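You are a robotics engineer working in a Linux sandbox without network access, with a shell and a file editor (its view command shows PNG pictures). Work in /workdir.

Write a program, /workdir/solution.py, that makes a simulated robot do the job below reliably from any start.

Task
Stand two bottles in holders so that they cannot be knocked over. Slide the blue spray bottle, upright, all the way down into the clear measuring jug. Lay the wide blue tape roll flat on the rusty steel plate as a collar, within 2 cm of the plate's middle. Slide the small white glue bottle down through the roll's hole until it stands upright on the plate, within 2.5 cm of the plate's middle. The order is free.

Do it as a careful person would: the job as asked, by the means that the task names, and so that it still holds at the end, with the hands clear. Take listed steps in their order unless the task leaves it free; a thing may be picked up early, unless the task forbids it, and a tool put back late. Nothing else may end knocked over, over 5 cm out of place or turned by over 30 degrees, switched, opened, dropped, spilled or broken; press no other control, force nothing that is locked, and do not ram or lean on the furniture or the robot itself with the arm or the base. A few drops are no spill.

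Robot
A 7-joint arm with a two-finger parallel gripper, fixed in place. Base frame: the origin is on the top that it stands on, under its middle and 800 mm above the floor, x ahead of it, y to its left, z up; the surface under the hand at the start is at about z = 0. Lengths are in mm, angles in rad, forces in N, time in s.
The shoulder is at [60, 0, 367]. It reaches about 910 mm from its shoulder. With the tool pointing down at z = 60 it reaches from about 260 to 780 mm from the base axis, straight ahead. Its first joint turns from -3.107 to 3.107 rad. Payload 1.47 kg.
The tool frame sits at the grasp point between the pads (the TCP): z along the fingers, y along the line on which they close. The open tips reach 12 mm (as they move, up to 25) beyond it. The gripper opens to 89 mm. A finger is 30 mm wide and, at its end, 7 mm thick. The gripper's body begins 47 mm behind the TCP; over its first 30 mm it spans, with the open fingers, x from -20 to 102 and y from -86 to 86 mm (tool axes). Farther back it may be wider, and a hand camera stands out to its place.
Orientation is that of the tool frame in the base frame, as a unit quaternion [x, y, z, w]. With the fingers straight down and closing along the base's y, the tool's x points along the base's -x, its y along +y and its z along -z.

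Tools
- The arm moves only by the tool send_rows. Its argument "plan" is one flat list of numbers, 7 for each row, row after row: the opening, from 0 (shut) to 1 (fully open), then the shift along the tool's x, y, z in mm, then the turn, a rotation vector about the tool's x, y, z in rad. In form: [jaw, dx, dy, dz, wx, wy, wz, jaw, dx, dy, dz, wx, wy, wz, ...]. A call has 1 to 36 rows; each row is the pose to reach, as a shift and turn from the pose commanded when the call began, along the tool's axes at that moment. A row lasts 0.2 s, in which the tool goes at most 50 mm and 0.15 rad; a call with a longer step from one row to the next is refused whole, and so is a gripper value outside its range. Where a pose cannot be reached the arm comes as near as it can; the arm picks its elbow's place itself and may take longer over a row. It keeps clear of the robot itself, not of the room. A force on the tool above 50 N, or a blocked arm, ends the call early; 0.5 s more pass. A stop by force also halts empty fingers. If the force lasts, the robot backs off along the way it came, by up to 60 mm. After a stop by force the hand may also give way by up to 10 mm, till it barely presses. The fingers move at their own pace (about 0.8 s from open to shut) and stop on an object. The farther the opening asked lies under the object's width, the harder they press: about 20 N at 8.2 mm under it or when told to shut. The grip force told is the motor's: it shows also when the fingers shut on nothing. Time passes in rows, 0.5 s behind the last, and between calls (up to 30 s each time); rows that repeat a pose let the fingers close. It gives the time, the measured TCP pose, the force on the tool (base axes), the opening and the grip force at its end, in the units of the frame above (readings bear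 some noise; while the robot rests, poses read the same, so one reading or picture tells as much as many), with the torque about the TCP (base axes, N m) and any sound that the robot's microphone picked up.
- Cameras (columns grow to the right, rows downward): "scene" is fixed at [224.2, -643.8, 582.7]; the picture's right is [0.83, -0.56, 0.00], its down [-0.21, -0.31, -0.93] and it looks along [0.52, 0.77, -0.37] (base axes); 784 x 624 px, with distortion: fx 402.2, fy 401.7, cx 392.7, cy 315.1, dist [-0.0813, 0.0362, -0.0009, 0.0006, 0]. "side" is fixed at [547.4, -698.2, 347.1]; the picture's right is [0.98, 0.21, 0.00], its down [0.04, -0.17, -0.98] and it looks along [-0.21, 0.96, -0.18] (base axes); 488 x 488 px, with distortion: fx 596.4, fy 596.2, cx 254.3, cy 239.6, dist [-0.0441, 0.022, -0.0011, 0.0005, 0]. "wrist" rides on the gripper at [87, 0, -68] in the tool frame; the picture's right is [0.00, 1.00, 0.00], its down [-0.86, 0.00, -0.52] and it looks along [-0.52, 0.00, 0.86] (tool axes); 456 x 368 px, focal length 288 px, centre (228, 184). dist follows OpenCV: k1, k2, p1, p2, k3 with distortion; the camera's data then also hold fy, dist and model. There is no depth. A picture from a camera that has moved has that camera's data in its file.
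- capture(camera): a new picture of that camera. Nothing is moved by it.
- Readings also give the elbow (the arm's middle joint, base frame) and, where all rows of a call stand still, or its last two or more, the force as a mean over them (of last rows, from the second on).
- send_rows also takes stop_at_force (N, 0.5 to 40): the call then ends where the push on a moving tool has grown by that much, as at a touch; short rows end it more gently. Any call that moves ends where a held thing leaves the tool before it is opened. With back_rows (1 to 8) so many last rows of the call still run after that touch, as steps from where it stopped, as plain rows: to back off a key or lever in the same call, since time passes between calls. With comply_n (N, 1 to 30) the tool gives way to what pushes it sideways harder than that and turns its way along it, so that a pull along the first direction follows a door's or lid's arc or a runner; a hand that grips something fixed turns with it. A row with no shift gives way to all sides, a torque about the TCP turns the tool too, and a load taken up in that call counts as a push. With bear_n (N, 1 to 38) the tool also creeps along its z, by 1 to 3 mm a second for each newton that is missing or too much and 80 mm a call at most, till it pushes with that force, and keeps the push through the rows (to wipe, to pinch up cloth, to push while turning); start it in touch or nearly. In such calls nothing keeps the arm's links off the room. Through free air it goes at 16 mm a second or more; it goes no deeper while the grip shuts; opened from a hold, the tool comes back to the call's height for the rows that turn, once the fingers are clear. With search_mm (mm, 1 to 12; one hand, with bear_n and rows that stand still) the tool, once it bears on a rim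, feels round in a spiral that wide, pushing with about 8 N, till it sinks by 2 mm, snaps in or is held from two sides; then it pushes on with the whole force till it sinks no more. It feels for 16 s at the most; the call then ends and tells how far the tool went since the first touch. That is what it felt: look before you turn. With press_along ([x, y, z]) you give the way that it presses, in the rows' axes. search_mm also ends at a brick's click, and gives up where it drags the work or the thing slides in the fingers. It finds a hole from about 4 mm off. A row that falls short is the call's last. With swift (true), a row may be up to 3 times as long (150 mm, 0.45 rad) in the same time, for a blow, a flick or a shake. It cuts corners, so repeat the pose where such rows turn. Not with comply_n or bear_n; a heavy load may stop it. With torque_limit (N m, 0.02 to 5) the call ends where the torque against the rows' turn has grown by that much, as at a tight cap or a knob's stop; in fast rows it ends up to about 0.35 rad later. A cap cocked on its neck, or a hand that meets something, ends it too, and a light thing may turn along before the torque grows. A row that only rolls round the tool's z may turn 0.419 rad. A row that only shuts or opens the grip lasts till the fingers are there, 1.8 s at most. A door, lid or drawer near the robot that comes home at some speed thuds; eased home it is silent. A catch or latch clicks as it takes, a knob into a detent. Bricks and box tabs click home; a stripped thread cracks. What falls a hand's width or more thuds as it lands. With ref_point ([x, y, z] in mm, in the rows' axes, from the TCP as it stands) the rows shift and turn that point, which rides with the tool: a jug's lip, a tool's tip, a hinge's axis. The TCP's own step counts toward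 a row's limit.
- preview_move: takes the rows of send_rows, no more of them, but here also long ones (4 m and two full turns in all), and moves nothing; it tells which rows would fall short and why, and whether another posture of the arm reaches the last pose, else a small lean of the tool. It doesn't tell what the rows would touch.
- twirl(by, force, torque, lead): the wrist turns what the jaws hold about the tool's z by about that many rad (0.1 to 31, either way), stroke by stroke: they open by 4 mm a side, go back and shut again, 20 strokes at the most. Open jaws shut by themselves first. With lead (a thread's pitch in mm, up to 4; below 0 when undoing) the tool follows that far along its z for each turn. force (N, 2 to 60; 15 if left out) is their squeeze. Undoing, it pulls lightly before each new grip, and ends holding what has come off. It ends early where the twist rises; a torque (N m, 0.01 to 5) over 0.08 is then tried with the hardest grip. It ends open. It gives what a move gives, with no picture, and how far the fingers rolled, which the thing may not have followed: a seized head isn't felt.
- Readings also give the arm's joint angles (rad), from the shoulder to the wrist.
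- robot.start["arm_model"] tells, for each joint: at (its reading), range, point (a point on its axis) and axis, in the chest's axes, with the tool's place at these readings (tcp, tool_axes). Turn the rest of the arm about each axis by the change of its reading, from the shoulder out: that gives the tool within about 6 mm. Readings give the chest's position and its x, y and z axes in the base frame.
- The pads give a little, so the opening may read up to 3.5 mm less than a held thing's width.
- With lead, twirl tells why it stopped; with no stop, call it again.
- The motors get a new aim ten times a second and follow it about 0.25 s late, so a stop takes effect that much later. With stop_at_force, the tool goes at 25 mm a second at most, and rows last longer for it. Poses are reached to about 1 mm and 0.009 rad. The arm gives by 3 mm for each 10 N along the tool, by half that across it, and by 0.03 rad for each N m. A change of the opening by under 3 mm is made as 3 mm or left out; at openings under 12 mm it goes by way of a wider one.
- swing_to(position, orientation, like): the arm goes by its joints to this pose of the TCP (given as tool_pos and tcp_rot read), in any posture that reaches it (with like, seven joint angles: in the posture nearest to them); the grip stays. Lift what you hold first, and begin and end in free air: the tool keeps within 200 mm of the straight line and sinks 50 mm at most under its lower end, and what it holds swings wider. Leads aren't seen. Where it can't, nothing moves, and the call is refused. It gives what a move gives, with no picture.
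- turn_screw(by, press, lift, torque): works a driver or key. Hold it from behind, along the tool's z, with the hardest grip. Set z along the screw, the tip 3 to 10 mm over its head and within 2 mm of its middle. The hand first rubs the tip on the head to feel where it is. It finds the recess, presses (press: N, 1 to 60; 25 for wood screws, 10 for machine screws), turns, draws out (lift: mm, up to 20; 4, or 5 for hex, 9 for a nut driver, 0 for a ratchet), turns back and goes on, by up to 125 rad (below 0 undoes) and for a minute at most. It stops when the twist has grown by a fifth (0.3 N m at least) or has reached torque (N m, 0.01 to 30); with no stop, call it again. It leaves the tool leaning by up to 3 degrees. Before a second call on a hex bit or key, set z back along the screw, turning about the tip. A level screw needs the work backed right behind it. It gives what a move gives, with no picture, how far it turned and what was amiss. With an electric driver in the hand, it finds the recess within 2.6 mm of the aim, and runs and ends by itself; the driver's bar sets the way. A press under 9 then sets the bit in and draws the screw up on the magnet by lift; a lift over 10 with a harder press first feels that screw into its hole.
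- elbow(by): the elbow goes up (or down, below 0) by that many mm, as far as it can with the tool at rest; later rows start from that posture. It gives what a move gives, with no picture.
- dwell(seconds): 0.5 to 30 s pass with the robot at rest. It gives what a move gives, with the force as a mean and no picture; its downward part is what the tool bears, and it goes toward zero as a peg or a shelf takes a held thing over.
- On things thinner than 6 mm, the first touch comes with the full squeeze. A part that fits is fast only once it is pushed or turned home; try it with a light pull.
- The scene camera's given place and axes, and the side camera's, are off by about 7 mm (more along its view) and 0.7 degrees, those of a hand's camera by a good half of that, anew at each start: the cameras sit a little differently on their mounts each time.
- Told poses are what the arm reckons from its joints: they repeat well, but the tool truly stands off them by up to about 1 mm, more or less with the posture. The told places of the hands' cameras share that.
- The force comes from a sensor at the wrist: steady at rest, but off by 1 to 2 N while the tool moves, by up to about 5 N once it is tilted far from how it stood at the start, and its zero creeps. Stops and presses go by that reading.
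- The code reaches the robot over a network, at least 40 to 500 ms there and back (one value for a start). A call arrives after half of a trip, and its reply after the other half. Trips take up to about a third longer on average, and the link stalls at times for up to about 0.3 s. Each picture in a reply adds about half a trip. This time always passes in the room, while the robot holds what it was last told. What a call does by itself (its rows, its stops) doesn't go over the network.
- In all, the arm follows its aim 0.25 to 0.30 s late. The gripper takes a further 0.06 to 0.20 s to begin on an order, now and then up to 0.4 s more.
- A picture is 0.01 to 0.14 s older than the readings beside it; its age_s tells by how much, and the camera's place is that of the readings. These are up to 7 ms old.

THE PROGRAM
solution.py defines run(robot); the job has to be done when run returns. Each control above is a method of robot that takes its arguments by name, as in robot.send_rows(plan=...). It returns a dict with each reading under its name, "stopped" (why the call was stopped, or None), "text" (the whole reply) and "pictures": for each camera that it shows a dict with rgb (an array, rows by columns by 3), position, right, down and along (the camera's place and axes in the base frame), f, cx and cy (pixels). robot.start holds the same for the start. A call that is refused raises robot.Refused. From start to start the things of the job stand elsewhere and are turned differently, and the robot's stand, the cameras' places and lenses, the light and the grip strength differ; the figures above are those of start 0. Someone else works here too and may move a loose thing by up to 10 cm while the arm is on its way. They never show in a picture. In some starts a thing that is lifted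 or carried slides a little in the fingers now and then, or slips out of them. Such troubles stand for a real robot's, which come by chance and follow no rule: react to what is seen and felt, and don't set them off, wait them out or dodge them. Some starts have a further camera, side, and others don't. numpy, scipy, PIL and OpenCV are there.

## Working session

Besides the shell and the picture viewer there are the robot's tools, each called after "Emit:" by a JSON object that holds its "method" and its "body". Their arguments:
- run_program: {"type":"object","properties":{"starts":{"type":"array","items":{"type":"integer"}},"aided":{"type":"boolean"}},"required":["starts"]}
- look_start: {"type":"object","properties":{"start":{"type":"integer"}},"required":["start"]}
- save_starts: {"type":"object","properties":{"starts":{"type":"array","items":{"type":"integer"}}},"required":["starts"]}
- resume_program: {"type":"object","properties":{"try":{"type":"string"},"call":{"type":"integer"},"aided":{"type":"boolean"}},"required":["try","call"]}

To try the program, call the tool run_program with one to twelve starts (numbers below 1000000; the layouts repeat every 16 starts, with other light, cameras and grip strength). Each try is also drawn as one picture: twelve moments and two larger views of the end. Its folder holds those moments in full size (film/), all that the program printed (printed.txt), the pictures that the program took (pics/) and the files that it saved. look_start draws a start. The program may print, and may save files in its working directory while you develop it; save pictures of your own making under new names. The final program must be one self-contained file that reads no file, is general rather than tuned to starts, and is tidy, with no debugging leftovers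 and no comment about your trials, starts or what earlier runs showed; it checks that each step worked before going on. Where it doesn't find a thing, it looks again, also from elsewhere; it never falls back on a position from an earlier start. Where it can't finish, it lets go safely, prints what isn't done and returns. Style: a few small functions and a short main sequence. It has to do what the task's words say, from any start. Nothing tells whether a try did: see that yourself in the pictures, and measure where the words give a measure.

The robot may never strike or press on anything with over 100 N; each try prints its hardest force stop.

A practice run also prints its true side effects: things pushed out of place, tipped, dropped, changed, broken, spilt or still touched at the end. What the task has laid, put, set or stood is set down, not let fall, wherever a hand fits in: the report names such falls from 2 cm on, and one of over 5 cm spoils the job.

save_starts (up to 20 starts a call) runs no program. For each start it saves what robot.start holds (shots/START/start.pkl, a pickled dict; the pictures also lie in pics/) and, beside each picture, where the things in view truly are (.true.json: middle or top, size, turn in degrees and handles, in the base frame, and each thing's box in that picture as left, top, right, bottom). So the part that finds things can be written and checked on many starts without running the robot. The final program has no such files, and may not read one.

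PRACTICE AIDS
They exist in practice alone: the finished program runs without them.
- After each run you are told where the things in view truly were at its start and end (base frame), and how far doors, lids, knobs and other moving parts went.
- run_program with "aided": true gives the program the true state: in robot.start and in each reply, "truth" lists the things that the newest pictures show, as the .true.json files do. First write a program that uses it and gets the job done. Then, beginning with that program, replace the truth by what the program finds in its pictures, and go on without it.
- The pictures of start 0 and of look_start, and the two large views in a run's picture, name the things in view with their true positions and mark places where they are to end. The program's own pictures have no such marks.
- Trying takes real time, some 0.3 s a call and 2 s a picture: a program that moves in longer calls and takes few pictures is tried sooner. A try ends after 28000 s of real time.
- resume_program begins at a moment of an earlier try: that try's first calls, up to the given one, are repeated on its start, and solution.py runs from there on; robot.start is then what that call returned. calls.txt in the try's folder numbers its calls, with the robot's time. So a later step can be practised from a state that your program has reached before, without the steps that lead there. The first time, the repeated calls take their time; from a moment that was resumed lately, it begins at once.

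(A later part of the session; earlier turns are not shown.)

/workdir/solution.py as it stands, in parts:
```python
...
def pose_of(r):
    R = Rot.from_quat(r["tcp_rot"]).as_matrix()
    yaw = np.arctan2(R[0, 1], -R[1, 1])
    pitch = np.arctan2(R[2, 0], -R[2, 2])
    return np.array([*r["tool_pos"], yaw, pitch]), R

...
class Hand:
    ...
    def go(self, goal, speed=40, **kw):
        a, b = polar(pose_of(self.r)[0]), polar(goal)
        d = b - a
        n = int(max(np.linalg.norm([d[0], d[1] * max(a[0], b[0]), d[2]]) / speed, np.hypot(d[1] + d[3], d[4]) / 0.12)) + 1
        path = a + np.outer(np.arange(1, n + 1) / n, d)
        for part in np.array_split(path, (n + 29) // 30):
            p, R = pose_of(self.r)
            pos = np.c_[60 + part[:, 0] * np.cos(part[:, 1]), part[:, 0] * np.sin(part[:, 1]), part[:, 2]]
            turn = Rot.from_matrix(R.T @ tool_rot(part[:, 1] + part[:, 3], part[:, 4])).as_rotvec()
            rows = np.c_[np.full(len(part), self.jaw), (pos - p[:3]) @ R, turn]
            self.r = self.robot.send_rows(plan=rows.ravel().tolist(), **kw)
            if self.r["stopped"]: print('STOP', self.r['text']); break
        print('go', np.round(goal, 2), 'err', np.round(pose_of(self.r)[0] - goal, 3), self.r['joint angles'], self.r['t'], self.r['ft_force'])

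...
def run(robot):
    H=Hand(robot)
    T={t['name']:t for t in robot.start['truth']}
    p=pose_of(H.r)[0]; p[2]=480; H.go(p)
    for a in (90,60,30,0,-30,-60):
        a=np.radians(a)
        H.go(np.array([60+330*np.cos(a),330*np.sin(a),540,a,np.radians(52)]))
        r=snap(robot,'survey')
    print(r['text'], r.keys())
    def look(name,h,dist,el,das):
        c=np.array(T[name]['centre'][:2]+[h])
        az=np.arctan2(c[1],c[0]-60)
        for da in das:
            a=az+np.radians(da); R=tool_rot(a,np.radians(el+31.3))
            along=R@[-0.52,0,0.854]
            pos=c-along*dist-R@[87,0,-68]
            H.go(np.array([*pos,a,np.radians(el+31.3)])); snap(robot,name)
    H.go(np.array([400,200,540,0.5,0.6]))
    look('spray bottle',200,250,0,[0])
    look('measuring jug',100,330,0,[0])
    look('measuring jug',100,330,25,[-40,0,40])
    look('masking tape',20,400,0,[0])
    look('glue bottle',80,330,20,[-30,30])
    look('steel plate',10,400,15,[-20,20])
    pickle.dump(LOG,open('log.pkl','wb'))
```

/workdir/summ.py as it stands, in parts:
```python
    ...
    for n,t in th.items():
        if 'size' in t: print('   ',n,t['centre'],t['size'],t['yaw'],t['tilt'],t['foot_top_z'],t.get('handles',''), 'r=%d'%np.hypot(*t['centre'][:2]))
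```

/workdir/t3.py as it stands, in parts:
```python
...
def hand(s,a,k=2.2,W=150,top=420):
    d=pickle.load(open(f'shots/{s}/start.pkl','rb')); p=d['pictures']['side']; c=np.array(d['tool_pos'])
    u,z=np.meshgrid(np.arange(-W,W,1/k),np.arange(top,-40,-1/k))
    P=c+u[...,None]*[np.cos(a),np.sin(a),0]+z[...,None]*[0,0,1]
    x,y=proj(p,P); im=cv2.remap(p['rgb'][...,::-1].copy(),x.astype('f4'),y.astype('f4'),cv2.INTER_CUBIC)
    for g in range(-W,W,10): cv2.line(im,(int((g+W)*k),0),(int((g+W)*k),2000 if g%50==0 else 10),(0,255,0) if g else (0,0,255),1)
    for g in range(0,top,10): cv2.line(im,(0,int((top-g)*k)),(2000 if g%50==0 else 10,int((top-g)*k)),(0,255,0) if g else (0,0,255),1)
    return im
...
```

View /workdir/v/a.png

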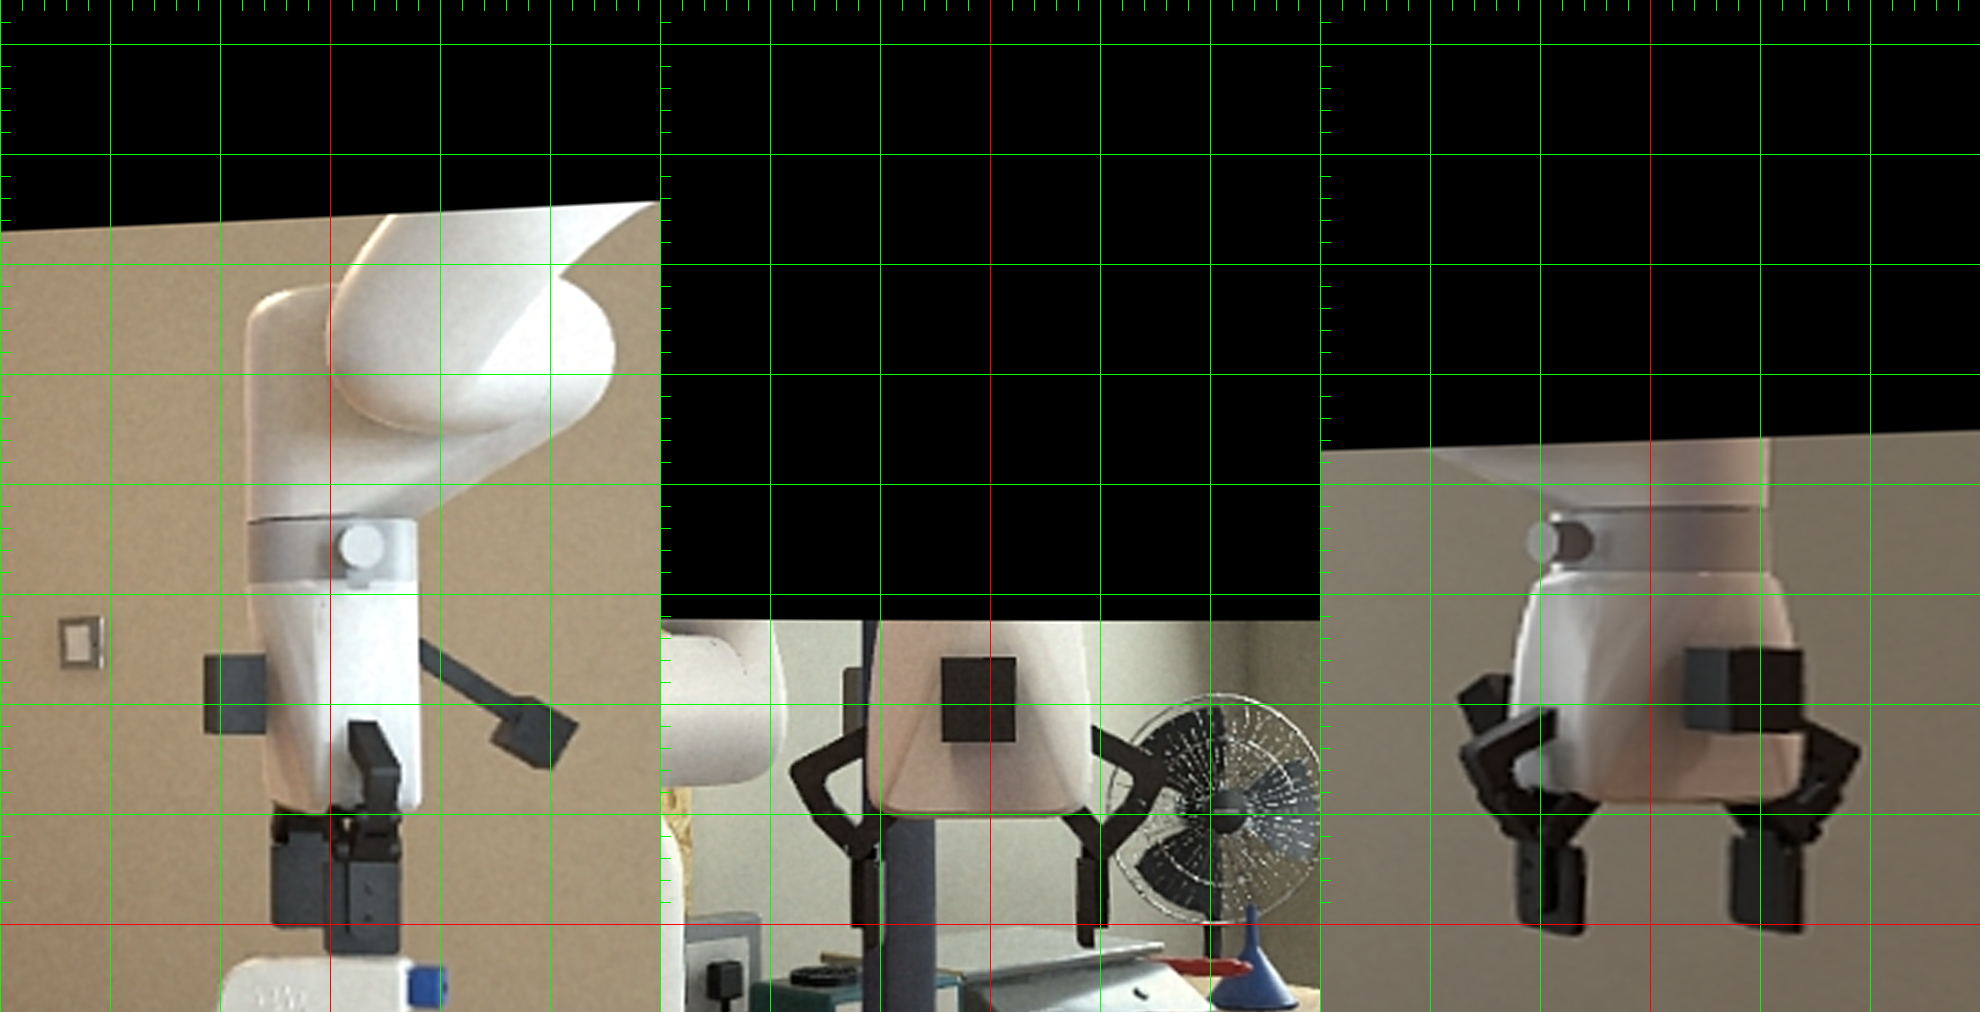

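View /workdir/v/b.png

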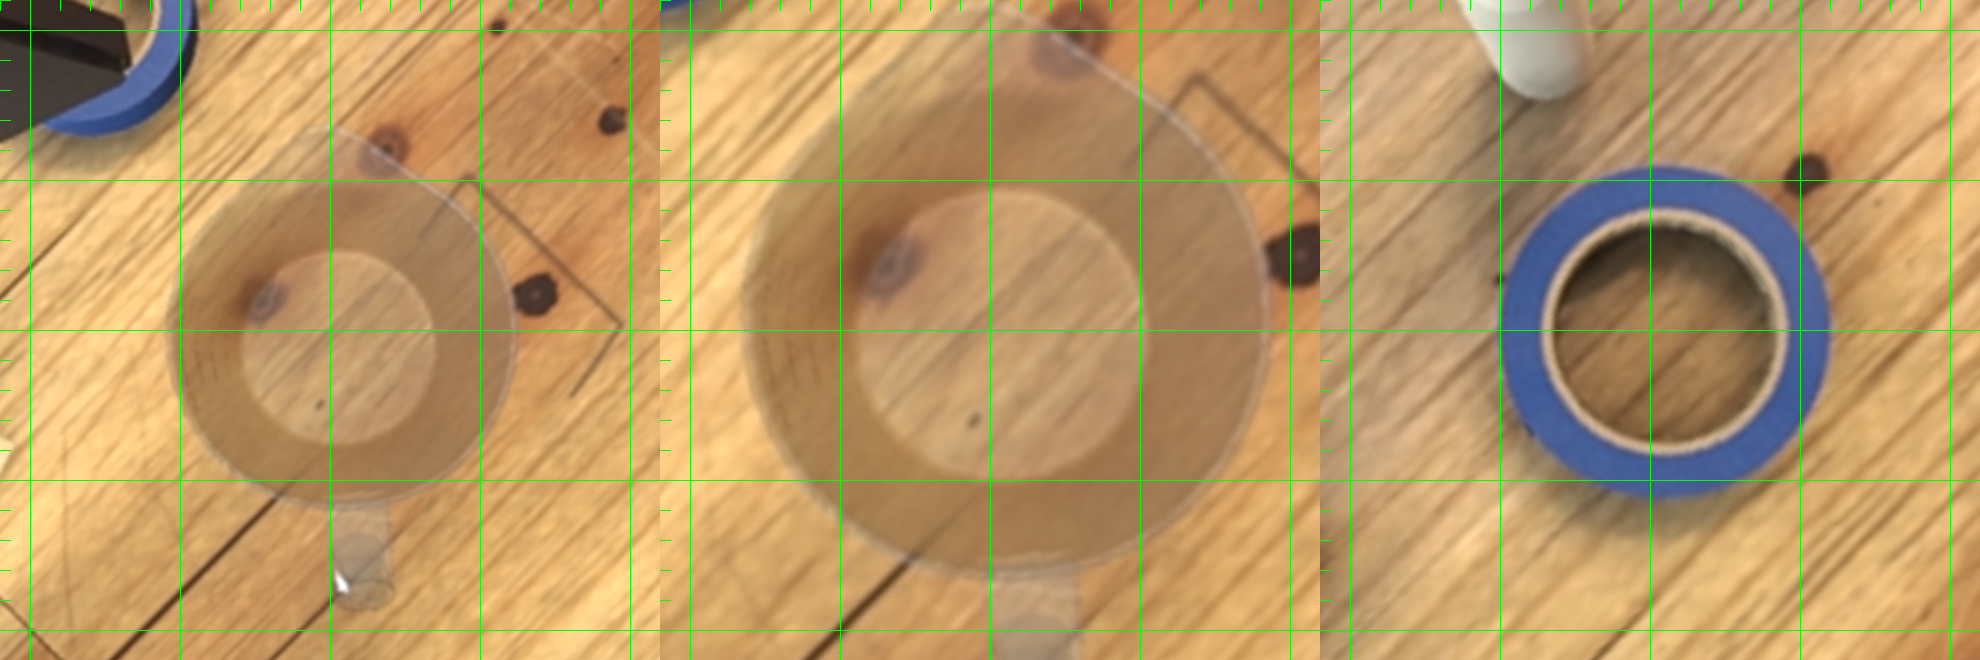

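```bash
cd /workdir; cat > motion.py <<'E'
import cv2
import numpy as np
from scipy.spatial.transform import Rotation as Rot

SHOULDER = np.array([60.0, 0.0])
FULL_OPENING = 89.0
CAMERA_PLACE, CAMERA_AXIS = np.array([87.0, 0, -68]), np.array([-0.52, 0, 0.854])
# Balls (x, y, z, radius) that cover the hand without its fingers, in tool axes.
HAND = np.array([(0, y, z, r) for y in (-25, 25) for z, r in ((-78, 34), (-125, 38))]
                + [(0, -70, -68, 18), (0, 70, -68, 18), (0, 0, -175, 44), (0, 0, -235, 46),
                   (-42, 0, -103, 26), (92, 0, -82, 26), (58, 0, -112, 14)], float)
# Upright cones (x, y, radius at the foot, radius at the top, height) that cover the robot's stand.
STAND = [(60, 0, 70, 70, 400), (90, 75, 105, 105, 100), (90, -75, 105, 105, 100), (-130, 0, 60, 60, 1500)]


class Trouble(Exception):
    """A step did not work out."""


def wrap(angle):
    return (angle + np.pi) % (2 * np.pi) - np.pi


def bearing(point):
    """Direction of a point as seen from the arm's first joint."""
    return np.arctan2(point[..., 1] - SHOULDER[1], point[..., 0] - SHOULDER[0])


def tool_axes(poses):
    """A pose is (x, y, z, yaw, lean): the jaws close level, and the fingers lean toward yaw."""
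    yaw, lean = poses[..., 3], poses[..., 4]
    return Rot.from_euler("ZYX", np.stack([yaw, -lean, np.full_like(yaw, np.pi)], -1)).as_matrix()


def raised(poses, by):
    return poses + [0, 0, by, 0, 0]


def combinations(*choices):
    return np.stack(np.meshgrid(*choices, indexing="ij"), -1).reshape(-1, len(choices)).astype(float)


class Arm:
    """Kinematics, judged poses and guarded moves."""

    def __init__(self, robot):
        self.robot, self.reply = robot, robot.start
        model = robot.start["arm_model"]
        chest, origin = np.array(robot.start["chest axes"]), np.array(robot.start["chest position"])
        self.zero, (self.low, self.high) = np.array(model["at"]), np.array(model["range"]).T
        self.points, self.axes = model["point"] @ chest + origin, model["axis"] @ chest
        self.tcp, self.tool = model["tcp"] @ chest + origin, (model["tool_axes"] @ chest).T
        self.opening = FULL_OPENING
        self.load = np.zeros((0, 4))

    @property
    def pose(self):
        axes = Rot.from_quat(self.reply["tcp_rot"]).as_matrix()
        return np.array([*self.reply["tool_pos"], np.arctan2(axes[0, 1], -axes[1, 1]),
                         np.arctan2(axes[2, 0], -axes[2, 2])])

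    def forward(self, joints):
        turn, shift, points, axes = np.tile(np.eye(3), (len(joints), 1, 1)), 0, [], []
        for i in range(7):
            points.append(turn @ self.points[i] + shift)
            axes.append(turn @ self.axes[i])
            turn = turn @ Rot.from_rotvec(np.outer(joints[:, i] - self.zero[i], self.axes[i])).as_matrix()
            shift = points[-1] - turn @ self.points[i]
        return turn @ self.tcp + shift, turn @ self.tool, np.stack(points, 1), np.stack(axes, 1)

    def inverse(self, poses):
        """Elbow-up joint angles for the poses, and by how much each pose is missed."""
        goal, rest = tool_axes(poses), np.tile([0, 0.2, 0, 1.9, 0, 1.1, 0], (len(poses), 1))
        rest[:, 0] = bearing(poses)
        rest[:, 6] = wrap(rest[:, 0] - poses[:, 3])
        joints, low, high = rest.copy(), self.low + 0.06, self.high - 0.06
        for pull in np.r_[np.full(25, 0.3), np.zeros(20)]:
            tcp, tool, points, axes = self.forward(joints)
            miss = np.hstack([(poses[:, :3] - tcp) / 300, Rot.from_matrix(goal @ tool.transpose(0, 2, 1)).as_rotvec()])
            jac = np.concatenate([np.cross(axes, tcp[:, None] - points) / 300, axes], 2)
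            jac[:, 6] *= np.abs(joints[:, 6:]) < high[6] - 1e-6
            drift = (pull * (rest - joints) * [0, 0, 1, 0, 0.3, 0, 0])[..., None]
            damped = jac.transpose(0, 2, 1) @ jac + (0.03 * pull + 3e-4) * np.eye(6)
            step = (drift + jac @ np.linalg.solve(damped, miss[..., None] - jac.transpose(0, 2, 1) @ drift))[..., 0]
            joints = np.clip(joints + step / np.maximum(1, np.abs(step).max(1, keepdims=True) / 0.3), low, high)
        return joints, 300 * np.linalg.norm(miss, axis=1)

    def clearance(self, joints, cones, opening):
        """Least gap between the cones and the forearm, the hand and what it holds."""
        tcp, tool, points, _ = self.forward(joints)
        fingers = [(0, side * (opening / 2 + 6), z, 17) for side in (-1, 1) for z in (5, -25)]
        balls = np.vstack([HAND, fingers, self.load])
        along = np.linspace(0.4, 1, 5)[:, None]
        centres = np.concatenate([tcp[:, None] + balls[:, :3] @ tool.transpose(0, 2, 1),
                                  points[:, 3:4] * (1 - along) + points[:, 5:6] * along], 1)[:, :, None]
        x, y, foot, top, height = np.array(list(cones) + STAND, float).T
        out = np.hypot(centres[..., 0] - x, centres[..., 1] - y) - foot
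        out -= (top - foot) * np.clip(centres[..., 2] / height, 0, 1)
        over = centres[..., 2] - height
        gap = np.hypot(np.maximum(out, 0), np.maximum(over, 0)) + np.minimum(np.maximum(out, over), 0)
        gap -= np.r_[balls[:, 3], np.full(5, 62)][:, None]
        gap[:, -5:, -len(STAND)] += 30
        return gap.min((1, 2))

    def cost(self, poses, cones, opening):
        """How awkward each pose is: 100 or more where it is out of reach."""
        joints, miss = self.inverse(poses)
        tight = np.maximum(0, 45 - self.clearance(joints, cones, opening)) / 25
        near_limit = np.maximum(0, 0.35 - np.minimum(joints - self.low, self.high - joints)).sum(1)
        stretched = np.maximum(0, 1.1 - joints[:, 3])
        straight_wrist = np.maximum(0, 0.5 - joints[:, 5])
        twisted = 0.1 * np.abs(joints[:, 6]) + 0.2 * np.abs(joints[:, 4]) + 0.5 * np.abs(joints[:, 2])
        return np.where(miss > 0.7, 100 + miss, 0) + tight ** 3 + 4 * near_limit + 3 * stretched ** 2 + straight_wrist + twisted

    def rows(self, poses, **guards):
        now = Rot.from_quat(self.reply["tcp_rot"])
        shifts = now.inv().apply(poses[:, :3] - self.reply["tool_pos"])
        turns = (now.inv() * Rot.from_matrix(tool_axes(poses))).as_rotvec()
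        plan = np.c_[np.full(len(poses), self.opening / FULL_OPENING), shifts, turns]
        self.reply = self.robot.send_rows(plan=plan.ravel().tolist(), **guards)
        self.note('rows', poses[-1])
        return self.reply["stopped"]

    def line(self, goal, step=20.0, **guards):
        """Goes straight to the goal; tells why it stopped early, if it did."""
        start = self.pose
        way = np.r_[goal[:3] - start[:3], wrap(goal[3:] - start[3:])]
        count = int(max(np.linalg.norm(way[:3]) / step, np.linalg.norm(way[3:]) / 0.1)) + 1
        poses = start + np.outer(np.arange(1, count + 1) / count, way)
        for part in np.array_split(poses, (count + 35) // 36):
            if self.rows(part, **guards):
                return self.reply["stopped"]
        return None

    def set_opening(self, opening):
        self.opening = opening
        self.reply = self.robot.send_rows(plan=[opening / FULL_OPENING, 0, 0, 0, 0, 0, 0] * 3)
        self.note('jaw', self.pose)

    def route(self, goal, cones):
        """Poses on an arc round the base, drawn in or lifted as far as the way demands."""
        ends = np.array([self.pose, goal])
        polar = np.c_[np.hypot(*(ends[:, :2] - SHOULDER).T), bearing(ends), ends[:, 2],
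                      wrap(ends[:, 3] - bearing(ends)), ends[:, 4]]
        share = np.linspace(0, 1, 17)[1:, None]
        bulges = combinations([0, -60, 60, -130, -220], [0], [0, 50, 110, 200], [0], [0])
        arcs = polar[0] + share * (polar[1] - polar[0]) + bulges[:, None] * np.sin(np.pi * share).round(6) ** 0.6
        reach, angle, z, yaw, lean = arcs.reshape(-1, 5).T
        poses = np.c_[SHOULDER[0] + reach * np.cos(angle), reach * np.sin(angle), z, angle + yaw, lean]
        joints, miss = self.inverse(poses)
        gaps = self.clearance(joints, cones, max(self.opening, self.reply["grip_width"]))
        trouble = (np.maximum(0, 45 - gaps) / 25) ** 3 + np.minimum(miss, 30) / 5
        best = np.argmin(trouble.reshape(len(bulges), -1).sum(1) + np.linalg.norm(bulges, axis=1) / 100)
        chosen = slice(best * len(share), (best + 1) * len(share))
        print('   route', bulges[best][[0,2]], 'gap', gaps[chosen].min().round(), 'miss', miss[chosen].max().round(1))
        return joints[chosen]

    def travel(self, goal, cones):
        """Moves through free air, in short swings that keep the elbow up."""
        path = self.route(goal, cones)
        tcps, tools = self.forward(path)[:2]
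        tcps[-1], tools[-1] = goal[:3], tool_axes(goal)
        for i, (tcp, tool, joints) in enumerate(zip(tcps, tools, path)):
            ahead = min(i + 1, len(path) - 1)
            if (ahead > i and np.linalg.norm(tcps[ahead] - self.reply["tool_pos"]) < 110
                    and np.abs(path[ahead] - self.reply["joint angles"]).max() < 0.7):
                continue
            try:
                self.reply = self.robot.swing_to(position=tcp.tolist(), like=joints.tolist(),
                                                 orientation=Rot.from_matrix(tool).as_quat().tolist())
                if ahead == i or self.reply["stopped"]: self.note('swing', goal, joints)
            except self.robot.Refused as e:
                print('REFUSED', e, tcp, joints, self.reply["joint angles"])
                if ahead == i:
                    self.line(goal)
            if self.reply["stopped"]:
                raise Trouble(self.reply["stopped"])

    def note(self, what, goal, joints=None):
        r = self.reply
        e = self.pose - goal
        print(f"   {what} t={r['t']} at {np.round(self.pose,2)} err {np.round(e[:3],1)} {np.round(wrap(e[3:]),3)} q={np.round(r['joint angles'],2)} F={r['ft_force']} T={r['wrist_torque']} w={r['grip_width']} {r['grip_force']}",
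              '' if joints is None else 'dq=%.2f' % np.abs(joints - r['joint angles']).max(), ('STOP ' + str(r['stopped'])) if r['stopped'] else '',
              {k: v for k, v in r.items() if 'sound' in k or 'heard' in k} or '')
E
cat > aided.py <<'E'

import pickle
np.set_printoptions(suppress=True, linewidth=200)
LOG = []
TRUE = {}
NAMES = {"spray": "spray bottle", "jug": "measuring jug", "tape": "masking tape", "plate": "steel plate", "glue": "glue bottle", "pail": "red pail"}
SIZE = {"spray": (50, 58, 225), "jug": (85, 95, 145), "tape": (56, 56, 37), "plate": (85, 85, 12), "glue": (18, 18, 136), "pail": (130, 185, 455)}

def take_truth(r):
    for t in r.get("truth", []):
        for k, n in NAMES.items():
            if t["name"] == n:
                a = np.radians(t["yaw"]); off = {"spray": 8, "jug": -15}.get(k, 0)
                new = np.array([t["centre"][0] + off * np.cos(a), t["centre"][1] + off * np.sin(a), t["foot_top_z"][0], a])
                if k in TRUE and np.linalg.norm(new[:3] - TRUE[k][:3]) > 3: print("TRUTH", k, TRUE[k].round(1), "->", new.round(1), "tilt", t["tilt"])
                TRUE[k] = new; TRUE[k + "_tilt"] = t["tilt"]

def snap(arm, tag):
    r = arm.robot.capture(camera="wrist")
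    take_truth(r)
    LOG.append(dict(tag=tag, pic=r["pictures"]["wrist"], truth=r.get("truth"), state={k: arm.reply[k] for k in ("t", "tool_pos", "tcp_rot", "grip_width", "ft_force", "wrist_torque")}))

def cones(*skip):
    return [(*TRUE[k][:2], *SIZE[k]) for k in SIZE if k in TRUE and k not in skip]

def look(arm, name, count):
    centre = np.r_[TRUE[name][:2], SIZE[name][2] * 0.6]
    yaw, lean, distance = combinations(bearing(centre) + np.radians(np.arange(-90, 91, 15)), np.radians(np.arange(0, 66, 8)), [300, 360, 440]).T
    poses = np.c_[np.zeros((len(yaw), 3)), yaw, lean]
    axes = tool_axes(poses)
    along = axes @ CAMERA_AXIS
    poses[:, :3] = centre - along * distance[:, None] - axes @ CAMERA_PLACE
    cost = arm.cost(poses, cones(), FULL_OPENING) + 6 * (1 + along[:, 2]) + distance / 100 + np.maximum(0, 290 - poses[:, 2]) / 30
    for _ in range(count):
        best = np.argmin(cost)
        print('  look', name, poses[best].round(2), distance[best], cost[best].round(2))
        arm.travel(poses[best], cones())
        snap(arm, "look " + name)
        cost += 20 * (along @ along[best] > np.cos(0.35))

GRIP = {"spray": (0, 215, 60, np.arange(-30, 36, 5)), "tape": (46.5, 0, 46, [0, 10, 20, 25, 30, 35, 40, 45]), "glue": (0, 88, 76, [0, 10, 20, 25, 30, 35, 40, 45])}
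def hold_poses(name, foot, yaws, lean, side):
    off, z = GRIP[name][:2]
    z = z or 3 + 24 * np.cos(lean) + 15 * np.sin(lean)
    return np.c_[foot[0] - side * off * np.sin(yaws), foot[1] + side * off * np.cos(yaws), 0 * yaws + foot[2] + z, yaws, 0 * yaws + lean]

LOADS = {"spray": [(0, 0, 42, 44), (0, 0, 100, 40)], "tape": [(x, y, 12, 26) for x, y in ((30, 0), (-30, 0), (0, 30), (0, -30))], "glue": [(0, 0, 18, 20), (0, 0, 55, 20)]}

def put(arm, name, holder, floor, rim):
    look(arm, holder, 2); look(arm, name, 2)
    for _ in range(3):
        foot, goal = TRUE[name][:3], np.r_[TRUE[holder][:2], floor]
        opening = GRIP[name][2]
        lift = rim - floor + 20
        around = np.radians(np.arange(-170, 171, 10))
        pick_yaws = TRUE[name][3] + np.array([0, np.pi]) if name == "spray" else bearing(foot) + around
        ways = combinations(np.radians(GRIP[name][3]), [-1, 1] if name == "tape" else [1])
        picks = np.array([hold_poses(name, foot, pick_yaws, *w) for w in ways])
        places = np.array([hold_poses(name, goal, bearing(goal) + around, *w) for w in ways])
        def cost(p, up, skip):
            f = p.reshape(-1, 5)
            return np.maximum(arm.cost(f, cones(*skip), opening), arm.cost(raised(f, up), cones(*skip), opening)).reshape(p.shape[:2])
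        c1, c2 = cost(picks, 70, [name, "plate"]), cost(places, lift, [name, holder, "tape"])
        total = c1.min(1) + c2.min(1) + np.abs(ways[:, 0]) * 1.5 + (ways[:, 0] < 0)
        w = np.argmin(total)
        pick, place = picks[w, c1[w].argmin()], places[w, c2[w].argmin()]
        print(" PLAN", name, np.degrees(ways[w, 0]).round(), ways[w, 1], pick.round(2), place.round(2), c1[w].min().round(2), c2[w].min().round(2))
        arm.travel(raised(pick, 80), cones())
        snap(arm, "hover " + name)
        if np.linalg.norm(TRUE[name][:3] - foot) < 3: break
    arm.set_opening(opening)
    if arm.line(pick, stop_at_force=8): return
    arm.set_opening(0)
    snap(arm, "grip " + name)
    inv = tool_axes(pick)
    arm.load = np.array([(*((foot + b[:3] - pick[:3]) @ inv), b[3]) for b in LOADS[name]])
    try:
        s = arm.line(raised(pick, 60), 10)
        snap(arm, "lift " + name)
        if s: raise Trouble(s)
        for _ in range(3):
            arm.travel(raised(place, lift), cones(name, holder))
            snap(arm, "over " + holder)
            d = TRUE[holder][:2] - goal[:2]
            if np.linalg.norm(d) < 2: break
            place[:2] += d; goal[:2] += d
        s = arm.line(raised(place, 8), stop_at_force=5)
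        if not s: s = arm.line(raised(place, -6), 1.0, stop_at_force=3)
        snap(arm, "down " + name)
    except Trouble as e:
        print("TROUBLE", e, arm.reply["text"])
        arm.reply = arm.robot.dwell(seconds=1)
        print(arm.reply["text"])
        snap(arm, "lost " + name)
        take_truth(arm.robot.capture(camera="scene"))
    arm.load = np.zeros((0, 4))
    arm.set_opening(opening)
    arm.line(raised(arm.pose, 80))
    arm.set_opening(FULL_OPENING)
    snap(arm, "left " + name)

def run(robot):
    arm = Arm(robot)
    take_truth(robot.start)
    try:
        p = arm.pose; p[2] = 520
        arm.line(p, 30)
        for reach, z, lean, angles in ((330, 560, 52, (75, 50, 25, 0, -25)), (480, 560, 42, (-20, 0, 20, 40, 60))):
            for a in np.radians(angles):
                arm.travel(np.array([60 + reach * np.cos(a), reach * np.sin(a), z, a, np.radians(lean)]), cones())
                snap(arm, "survey")
        for name, holder, floor, rim in (("spray", "jug", 4, 145), ("tape", "plate", 12, 30), ("glue", "plate", 12, 45)):
            for _ in range(2):
                if TRUE[name + "_tilt"] > 20: print("FALLEN", name); look(arm, name, 2); break
                put(arm, name, holder, floor, rim)
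                print("RESULT", name, (TRUE[name] - TRUE[holder]).round(1), TRUE[name + "_tilt"])
                if np.linalg.norm(TRUE[name][:2] - TRUE[holder][:2]) < 15: break
        look(arm, "plate", 2); look(arm, "jug", 2)
    finally:
        pickle.dump(LOG, open("log.pkl", "wb"))
E
cat motion.py aided.py > solution.py
```

```text
(no output)
```

Emit:
{"method": "run_program", "body": {"starts": [0], "aided": true}}

```text
start 0: the program ran to its end; ended at 245 s after 188 calls; force stops 0; side effects: jug tipped; jug was pushed out of place; picture: runs/005_start0/film.png
truly, at the start (base frame, mm): spray bottle middle [315.0, 193.0, 112.0], turned 27.0 degrees; measuring jug middle [614.0, 112.0, 73.0], turned -85.0 degrees; masking tape middle [486.0, 291.0, 13.0], turned -53.0 degrees; steel plate middle [542.0, 542.0, 6.0], turned -170.0 degrees; glue bottle middle [443.0, 392.0, 62.0], turned 155.0 degrees; spray bottle trigger middle [287.0, 179.0, 180.0], turned to -0.0 degrees (shut 0.0, open 20.0); lot card middle [385.0, 39.0, 1.0], turned -118.0 degrees; rubber stamp middle [453.0, -71.0, 39.0], turned -157.0 degrees; ink pad middle [297.0, -113.0, 8.0], turned -135.0 degrees
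truly, at the end (base frame, mm): spray bottle middle [702.0, 409.0, 22.0], turned 174.0 degrees; measuring jug middle [721.0, 55.0, 48.0], turned -112.0 degrees; masking tape middle [542.0, 541.0, 25.0], turned -157.0 degrees; steel plate middle [542.0, 542.0, 6.0], turned -170.0 degrees; glue bottle middle [542.0, 541.0, 74.0], turned 163.0 degrees; steel parts dish middle [884.0, -205.0, 21.0], turned -135.0 degrees; tape measure middle [530.0, -177.0, 33.0], turned -115.0 degrees; rubber stamp middle [453.0, -71.0, 39.0], turned -157.0 degrees; yellow charging connector middle [614.0, -274.0, 17.0], turned -135.0 degrees
truly, parts that move: spray bottle trigger turns from 0 (shut) to 20 (open) degrees: -0 at the start, -0 to -0 on the way, -0 at the end; pail handle turns from 0 (shut) to 237 (open) degrees: -0 at the start, -0 to -0 on the way, -0 at the end
0] T=[0.02, 0.01, 0.0] w=35.5 19.5 dq=0.01  
TRUTH glue [443.  390.   59.    2.7] -> [543.  541.   65.    2.8] tilt 0
   rows t=219.1 at [541.4  542.   107.9    0.84   0.17] err [-0.6  0.  -0.1] [-0.002 -0.001] q=[ 0.84  1.05  0.01  1.11 -0.02  0.8   0.01] F=[-0.1, 0.0, -0.6] T=[0.0, -0.02, 0.0] w=35.5 19.2   
   rows t=222.2 at [542.2  542.7  100.1    0.84   0.17] err [0.2 0.7 6.1] [-0.002  0.   ] q=[ 0.84  1.07  0.01  1.1  -0.02  0.79  0.01] F=[0.0, 0.1, 0.9] T=[0.01, -0.02, 0.01] w=35.5 19.1  STOP stopped in row 12: the force on the tool changed by as much as was asked; the commanded pose now lies on the row's line, as far along as the tool got 
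TRUTH glue [543.  541.   65.    2.8] -> [543.  542.   12.    2.8] tilt 0
   jaw t=224.4 at [541.7  542.   100.1    0.84   0.17] err [0. 0. 0.] [0. 0.] q=[ 0.84  1.07  0.01  1.11 -0.02  0.78  0.01] F=[-0.3, 0.0, 0.3] T=[0.0, -0.03, 0.0] w=76.0 0.0   
   rows t=226.1 at [542.   542.3  180.5    0.84   0.18] err [0.3 0.3 0.4] [-0.     0.002] q=[ 0.83  0.94  0.02  1.11 -0.02  0.92  0.01] F=[-0.2, 0.0, 0.4] T=[0.0, -0.02, -0.01] w=76.0 0.0   
   jaw t=227.8 at [542.1  542.2  180.1    0.84   0.17] err [0. 0. 0.] [0. 0.] q=[ 0.83  0.94  0.02  1.1  -0.02  0.92  0.  ] F=[-0.2, 0.0, 0.2] T=[0.01, -0.02, 0.0] w=88.8 0.0   
RESULT glue [ 0.  -1.  12.   5.8] 0
  look plate [538.11 537.63 266.69   0.84   0.42] 360.0 4.43
   route [0. 0.] gap 38.0 miss 0.0
   swing t=229.7 at [537.7  537.9  266.6    0.85   0.42] err [-0.4  0.3 -0.1] [0.001 0.001] q=[ 0.82  0.64  0.03  1.48 -0.03  0.61  0.02] F=[-0.2, 0.1, 0.3] T=[0.0, -0.02, -0.01] w=88.8 0.0 dq=0.03  
  look plate [584.14 414.98 318.51   1.89   0.84] 440.0 5.07
   route [0. 0.] gap 59.0 miss 0.0
   swing t=234.9 at [584.6  414.6  318.7    1.89   0.84] err [ 0.5 -0.4  0.2] [-0.004  0.002] q=[ 0.34  0.63  0.12  1.39  0.84  1.17 -1.81] F=[-0.4, -0.7, 1.1] T=[0.0, -0.08, -0.06] w=88.8 0.0 dq=0.02  
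  look jug [713.18  67.52 286.99   0.1    0.42] 300.0 3.15
   route [0. 0.] gap 67.0 miss 0.0
   swing t=241.6 at [713.6   67.3  286.5    0.11   0.42] err [ 0.4 -0.2 -0.5] [0.004 0.001] q=[ 0.1   0.4   0.    1.79  0.01  0.53 -0.01] F=[-0.4, 0.2, -0.3] T=[-0.01, -0.07, -0.01] w=88.8 0.0 dq=0.01  
  look jug [751.33  34.78 282.97  -0.94   0.14] 300.0 3.89
   route [0. 0.] gap 116.0 miss 0.0
   swing t=245.0 at [751.4   34.8  282.6   -0.94   0.14] err [ 0.1  0.  -0.4] [ 0.002 -0.002] q=[ 0.11  0.8  -0.04  1.03 -0.09  1.24  1.05] F=[0.1, 0.1, 0.1] T=[-0.02, 0.02, 0.01] w=88.8 0.1 dq=0.02
```

```bash
cd /workdir; cat runs/005*/printed.txt | cut -c1-230 | grep -v "route \[0. 0.\]" | head -70
```

```text
   rows t=2.7 at [292.9  260.3  520.    -3.14  -0.  ] err [ 0.5 -0.2  0. ] [-0.    -0.002] q=[ 0.74 -0.38  0.07  1.86  0.02  1.66 -2.33] F=[-0.4, -0.1, 0.0] T=[0.01, -0.06, 0.0] w=88.8 0.0   
   swing t=9.1 at [145.1  318.7  560.2    1.31   0.9 ] err [-0.3 -0.1  0.2] [-0.    -0.006] q=[ 1.29 -1.13  0.01  2.59  0.03  0.78 -0.02] F=[-1.0, -0.7, 0.9] T=[0.03, -0.07, -0.08] w=88.8 0.0 dq=0.03  
   swing t=11.8 at [272.2  253.2  559.8    0.88   0.9 ] err [ 0.1  0.4 -0.2] [ 0.003 -0.004] q=[ 0.89 -1.13 -0.01  2.6  -0.02  0.77  0.01] F=[-1.5, -0.4, 0.7] T=[0.03, -0.09, -0.08] w=88.8 0.1 dq=0.02  
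   route [ 60. 200.] gap -21.0 miss 0.0
   swing t=18.6 at [359.2  139.4  559.9    0.44   0.91] err [ 0.1 -0.1 -0.1] [-0.001  0.002] q=[ 0.44 -1.14 -0.    2.6  -0.01  0.77  0.01] F=[-1.4, -0.1, 0.3] T=[0.05, -0.11, -0.04] w=88.8 0.0 dq=0.01  
   route [ 60. 200.] gap -43.0 miss 0.0
   swing t=25.3 at [390.1   -0.1  559.7    0.     0.91] err [ 0.1 -0.1 -0.3] [0.002 0.004] q=[ 0.   -1.14 -0.    2.6  -0.    0.77  0.  ] F=[-1.2, 0.2, 0.2] T=[0.04, -0.1, 0.01] w=88.8 0.0 dq=0.01  
   route [ 60. 200.] gap -21.0 miss 0.0
   swing t=32.0 at [ 358.5  -139.6   559.6    -0.44    0.91] err [-0.6 -0.1 -0.4] [-0.001  0.005] q=[-0.42 -1.14 -0.01  2.6  -0.02  0.77  0.02] F=[-0.7, 0.5, 0.3] T=[0.02, -0.03, 0.02] w=88.8 0.1 dq=0.02  
   route [ 60. 200.] gap 6.0 miss 0.0
   swing t=38.6 at [ 511.1  -163.8   560.     -0.35    0.74] err [0.  0.4 0. ] [-0.005  0.007] q=[-0.35 -0.49  0.    2.17 -0.    0.72  0.  ] F=[-0.5, 0.7, -0.1] T=[-0.05, -0.06, -0.02] w=88.8 0.0 dq=0.01  
   swing t=42.0 at [539.9   -0.6  560.5    0.     0.73] err [-0.1 -0.6  0.5] [ 0.003 -0.001] q=[-0.   -0.48  0.    2.16  0.01  0.74 -0.01] F=[-1.0, 0.2, -0.2] T=[0.0, -0.15, 0.0] w=88.8 0.1 dq=0.01  
   swing t=44.6 at [510.7  163.3  559.7    0.35   0.73] err [-0.4 -0.9 -0.3] [ 0.    -0.002] q=[ 0.34 -0.49  0.    2.16  0.01  0.74 -0.01] F=[-1.0, -0.2, 0.0] T=[0.06, -0.12, 0.0] w=88.8 0.1 dq=0.01  
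   swing t=47.3 at [427.1  308.3  559.6    0.69   0.73] err [-0.6 -0.2 -0.4] [-0.004 -0.001] q=[ 0.67 -0.49  0.02  2.16  0.01  0.74 -0.  ] F=[-1.1, -0.2, 0.4] T=[0.05, -0.1, -0.03] w=88.8 0.0 dq=0.03  
   swing t=50.2 at [299.8  415.3  560.2    1.05   0.73] err [-0.2 -0.4  0.2] [-0.002 -0.001] q=[ 1.01 -0.49  0.03  2.16  0.02  0.74 -0.01] F=[-1.0, -0.4, 0.2] T=[0.07, -0.12, -0.06] w=88.8 0.0 dq=0.03  
  look jug [599.52 123.92 286.99   0.23   0.42] 300.0 3.23
   swing t=58.0 at [599.   124.   286.7    0.23   0.42] err [-0.5  0.1 -0.3] [ 0.004 -0.001] q=[ 0.33  0.09 -0.1   2.22  0.02  0.42 -0.02] F=[-0.7, 0.2, 0.2] T=[-0.02, -0.09, -0.01] w=88.8 0.0 dq=0.10  
  look jug [625.06 167.22 282.97   1.27   0.14] 300.0 3.87
   swing t=62.3 at [624.8  167.7  282.6    1.27   0.14] err [-0.3  0.5 -0.4] [-0.001 -0.002] q=[ 0.21  0.38  0.05  1.7   0.12  1.   -1.08] F=[-0.2, -0.1, 0.2] T=[0.01, -0.04, -0.01] w=88.8 0.1 dq=0.03  
  look spray [333.69 205.3  334.93   0.64   0.28] 300.0 3.21
   swing t=67.8 at [334.2  204.8  335.1    0.65   0.28] err [ 0.5 -0.5  0.2] [0.002 0.001] q=[ 0.63 -0.67  0.01  2.69  0.01  0.84 -0.01] F=[-0.6, -0.2, 0.2] T=[0.03, -0.07, -0.01] w=88.8 0.0 dq=0.01  
  look spray [330.28 129.01 323.52   1.69   0.7 ] 300.0 3.46
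   swing t=74.1 at [331.1  129.2  324.1    1.69   0.69] err [0.8 0.2 0.6] [-0.001 -0.006] q=[ 0.09 -0.58 -0.11  2.68  0.67  1.22 -1.99] F=[-0.3, -0.5, 0.7] T=[0.03, -0.04, -0.03] w=88.8 0.0 dq=0.01  
 PLAN spray 0.0 1.0 [322.13 196.63 215.     0.47   0.  ] [612.69 126.94 219.     0.23   0.  ] 0.02 0.0
   swing t=81.0 at [322.8  196.9  295.1    0.47  -0.  ] err [0.7 0.3 0.1] [-0.001 -0.002] q=[ 0.62 -0.45  0.02  2.57  0.01  1.03  0.16] F=[0.4, 0.1, -0.1] T=[0.01, 0.05, 0.01] w=88.8 0.0 dq=0.02  
   jaw t=83.0 at [323.1  196.8  295.2    0.47  -0.  ] err [0. 0. 0.] [0. 0.] q=[ 0.62 -0.45  0.02  2.57  0.01  1.03  0.16] F=[0.1, 0.2, 0.1] T=[-0.02, 0.01, 0.01] w=60.0 0.0   
   rows t=86.9 at [321.9  196.5  214.3    0.47  -0.  ] err [-0.2 -0.1 -0.7] [ 0.001 -0.001] q=[ 0.61 -0.3   0.03  2.7   0.01  0.74  0.16] F=[0.1, -0.1, 0.3] T=[0.02, 0.02, 0.01] w=60.0 0.1   
   jaw t=88.9 at [321.8  196.6  214.4    0.47  -0.  ] err [0. 0. 0.] [0. 0.] q=[ 0.61 -0.3   0.03  2.7   0.01  0.74  0.16] F=[-0.2, 0.2, 0.4] T=[0.02, 0.01, -0.01] w=24.0 20.1   
   rows t=91.3 at [321.4  196.   275.3    0.47  -0.  ] err [-0.7 -0.6  0.3] [ 0.001 -0.002] q=[ 0.61 -0.43  0.03  2.61  0.02  0.96  0.16] F=[0.1, -0.2, -5.4] T=[0.03, 0.0, 0.0] w=24.0 20.3   
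TRUTH spray [322.1 196.6   0.    0.5] -> [322.1 195.6  61.    0.5] tilt 0
   swing t=97.4 at [611.9  126.9  380.     0.23   0.  ] err [-0.8 -0.   0. ] [0.001 0.002] q=[ 0.25  0.31 -0.02  1.5   0.    1.34 -0.  ] F=[0.1, 0.1, -5.3] T=[-0.01, 0.01, -0.01] w=24.0 19.9 dq=0.02  
TRUTH spray [322.1 195.6  61.    0.5] -> [612.8 125.8 165.    0.2] tilt 0
TRUTH jug [612.7 126.9   0.   -1.5] -> [724.6  70.5 -48.   -2. ] tilt 85
   swing t=100.6 at [724.2   71.2  379.5    0.22   0.  ] err [-0.4  0.7 -0.5] [-0.001  0.002] q=[ 0.12  0.88 -0.04  0.59  0.03  1.67 -0.13] F=[-0.2, 0.4, -5.4] T=[-0.05, -0.05, 0.0] w=24.0 20.1 dq=0.04  
TRUTH spray [612.8 125.8 165.    0.2] -> [724.8  70.8 165.    0.2] tilt 0
TRUTH jug [724.6  70.5 -48.   -2. ] -> [724.9  73.8 -49.   -2. ] tilt 86
   swing t=102.0 at [724.6   73.9  379.8    0.22   0.  ] err [-0.3  0.1 -0.2] [-0.001  0.002] q=[ 0.12  0.89 -0.04  0.57  0.03  1.68 -0.12] F=[0.1, -0.1, -6.2] T=[0.0, 0.03, 0.0] w=24.0 20.1 dq=0.04  
   rows t=105.5 at [724.8   74.6  327.9    0.23  -0.  ] err [ -0.1   0.8 100.9] [ 0.001 -0.004] q=[ 0.13  0.79 -0.04  0.89  0.03  1.46 -0.13] F=[0.2, 0.2, -4.1] T=[0.02, -0.01, 0.02] w=24.0 19.7  STOP stopped in row 4: the force o
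TRUTH spray [724.8  73.8 165.    0.2] -> [724.8  73.8 113.    0.2] tilt 0
   jaw t=107.8 at [724.4   73.7  327.6    0.23  -0.  ] err [0. 0. 0.] [0. 0.] q=[ 0.13  0.78 -0.04  0.9   0.03  1.46 -0.13] F=[-0.2, 0.1, 0.3] T=[0.02, -0.02, 0.0] w=60.0 0.5   
   rows t=109.3 at [723.5   73.7  388.4    0.22   0.  ] err [ -0.9   0.  -19.2] [-0.002  0.007] q=[ 0.12  0.95 -0.04  0.43  0.03  1.76 -0.12] F=[0.1, 0.0, 0.1] T=[0.01, 0.02, 0.0] w=59.5 0.0   
   jaw t=111.0 at [723.2   73.8  388.6    0.22   0.  ] err [0. 0. 0.] [0. 0.] q=[ 0.12  0.95 -0.04  0.43  0.03  1.76 -0.12] F=[0.0, 0.2, 0.1] T=[-0.03, -0.01, 0.0] w=88.8 0.0   
TRUTH spray [724.8  73.8 113.    0.2] -> [694.  409.8 -14.    3. ] tilt 95
TRUTH jug [724.9  73.8 -49.   -2. ] -> [726.6  68.9 -49.   -2. ] tilt 86
RESULT spray [-32.6 340.9  35.    5. ] 95
FALLEN spray
  look spray [659.43 387.46 331.17   0.57   0.56] 300.0 3.01
   swing t=117.7 at [659.6  386.9  331.5    0.57   0.56] err [ 0.2 -0.6  0.3] [-0.004 -0.003] q=[ 0.56  0.48  0.01  1.6  -0.    0.5   0.01] F=[-0.8, -0.1, 0.4] T=[0.04, -0.08, -0.02] w=88.8 0.0 dq=0.01  
  look spray [699.94 292.54 297.44   1.62   0.98] 300.0 4.02
   swing t=124.0 at [699.8  293.3  297.4    1.62   0.97] err [-0.1  0.8 -0. ] [-0.005 -0.006] q=[ 0.06  0.78  0.18  1.26  0.94  1.16 -1.86] F=[-0.6, -0.7, 1.1] T=[0.0, -0.06, -0.06] w=88.8 0.0 dq=0.01  
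  look plate [538.11 537.63 266.69   0.84   0.42] 360.0 4.43
   route [ 0. 50.] gap 70.0 miss 0.0
   swing t=131.1 at [539.   537.2  267.2    0.84   0.42] err [ 0.9 -0.4  0.5] [-0.003  0.001] q=[ 0.84  0.64  0.01  1.48 -0.    0.61  0.  ] F=[-0.7, 0.1, -0.3] T=[0.02, -0.12, -0.03] w=88.8 0.1 dq=0.01  
  look plate [584.14 414.98 318.51   1.89   0.84] 440.0 5.07
   swing t=136.6 at [584.7  414.7  318.9    1.9    0.84] err [ 0.6 -0.3  0.4] [0.004 0.   ] q=[ 0.34  0.63  0.13  1.38  0.84  1.17 -1.81] F=[-0.1, -0.5, 0.8] T=[0.02, -0.03, -0.01] w=88.8 0.0 dq=0.01  
  look tape [481.17 287.7  281.69   0.6    0.42] 360.0 4.05
   swing t=143.2 at [481.3  287.7  281.3    0.6    0.42] err [ 0.1  0.  -0.4] [0.006 0.004] q=[ 0.64 -0.04 -0.04  2.39  0.    0.37 -0.01] F=[-0.7, 0.0, 0.3] T=[0.01, -0.08, -0.03] w=88.8 0.0 dq=0.04  
  look tape [481.02 356.71 273.25   1.65   0.14] 360.0 4.79
   swing t=146.7 at [481.   356.3  273.6    1.65   0.13] err [-0.  -0.4  0.3] [ 0.001 -0.005] q=[ 0.61  0.27  0.05  1.88  0.12  0.92 -1.05] F=[0.0, -0.1, 0.2] T=[0.02, 0.0, 0.0] w=88.8 0.1 dq=0.04  
 PLAN tape 0.0 -1.0 [523.78 263.89  27.     0.95   0.  ] [505.53 513.15  39.    -0.9    0.  ] 0.09 0.18
   swing t=150.3 at [524.4  263.4  107.1    0.95   0.  ] err [ 0.6 -0.5  0.1] [-0.001  0.002] q=[ 0.52  0.55 -0.01  1.98  0.01  0.61 -0.44] F=[0.2, 0.2, 0.3] T=[-0.02, 0.04, 0.0] w=88.8 0.0 dq=0.01  
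   jaw t=152.3 at [524.4  263.7  107.3    0.95   0.  ] err [0. 0. 0.] [0. 0.] q=[ 0.52  0.55 -0.01  1.98  0.01  0.61 -0.44] F=[0.2, 0.1, 0.2] T=[-0.01, 0.03, 0.0] w=46.1 0.0   
   rows t=156.2 at [523.4  263.4   26.3    0.95   0.  ] err [-0.4 -0.5 -0.7] [0.001 0.002] q=[ 0.52  0.74  0.    1.94  0.01  0.46 -0.44] F=[0.0, 0.1, 0.5] T=[-0.02, -0.02, 0.0] w=46.1 0.0   
   jaw t=158.0 at [523.1  263.5   26.7    0.95   0.  ] err [0. 0. 0.] [0. 0.] q=[ 0.52  0.74 -0.    1.95  0.    0.45 -0.44] F=[-0.3, -0.1, 0.3] T=[-0.02, -0.01, 0.01] w=19.2 19.7   
   rows t=160.4 at [524.1  264.1   87.1    0.94   0.  ] err [0.3 0.2 0.1] [-0.006  0.001] q=[ 0.52  0.6  -0.    1.98  0.    0.57 -0.42] F=[0.1, 0.0, -0.9] T=[-0.03, -0.02, 0.0] w=19.2 20.4   
TRUTH tape [488.  289.    0.   -0.9] -> [489.  290.   57.   -0.9] tilt 1
   route [  0. 200.] gap 31.0 miss 0.0
   swing t=169.8 at [505.9 512.9  77.9  -0.9   0. ] err [ 0.4 -0.2  0.9] [-0.003  0.   ] q=[ 0.87  1.06 -0.03  1.14  0.03  0.94  1.74] F=[0.1, 0.1, -0.6] T=[-0.03, 0.06, 0.0] w=18.9 19.8 dq=0.03  
TRUTH tape [489.  290.   57.   -0.9] -> [542.  540.   33.   -2.7] tilt 0
   rows t=172.2 at [505.6 513.7  55.2  -0.9  -0. ] err [0.1 0.6 8.2] [-0.003 -0.002] q=[ 0.87  1.11 -0.03  1.13  0.03  0.9   1.74] F=[-0.4, -0.3, 0.8] T=[0.06, -0.05, 0.01] w=18.9 19.9  STOP stopped in row 2: the force on the tool
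```

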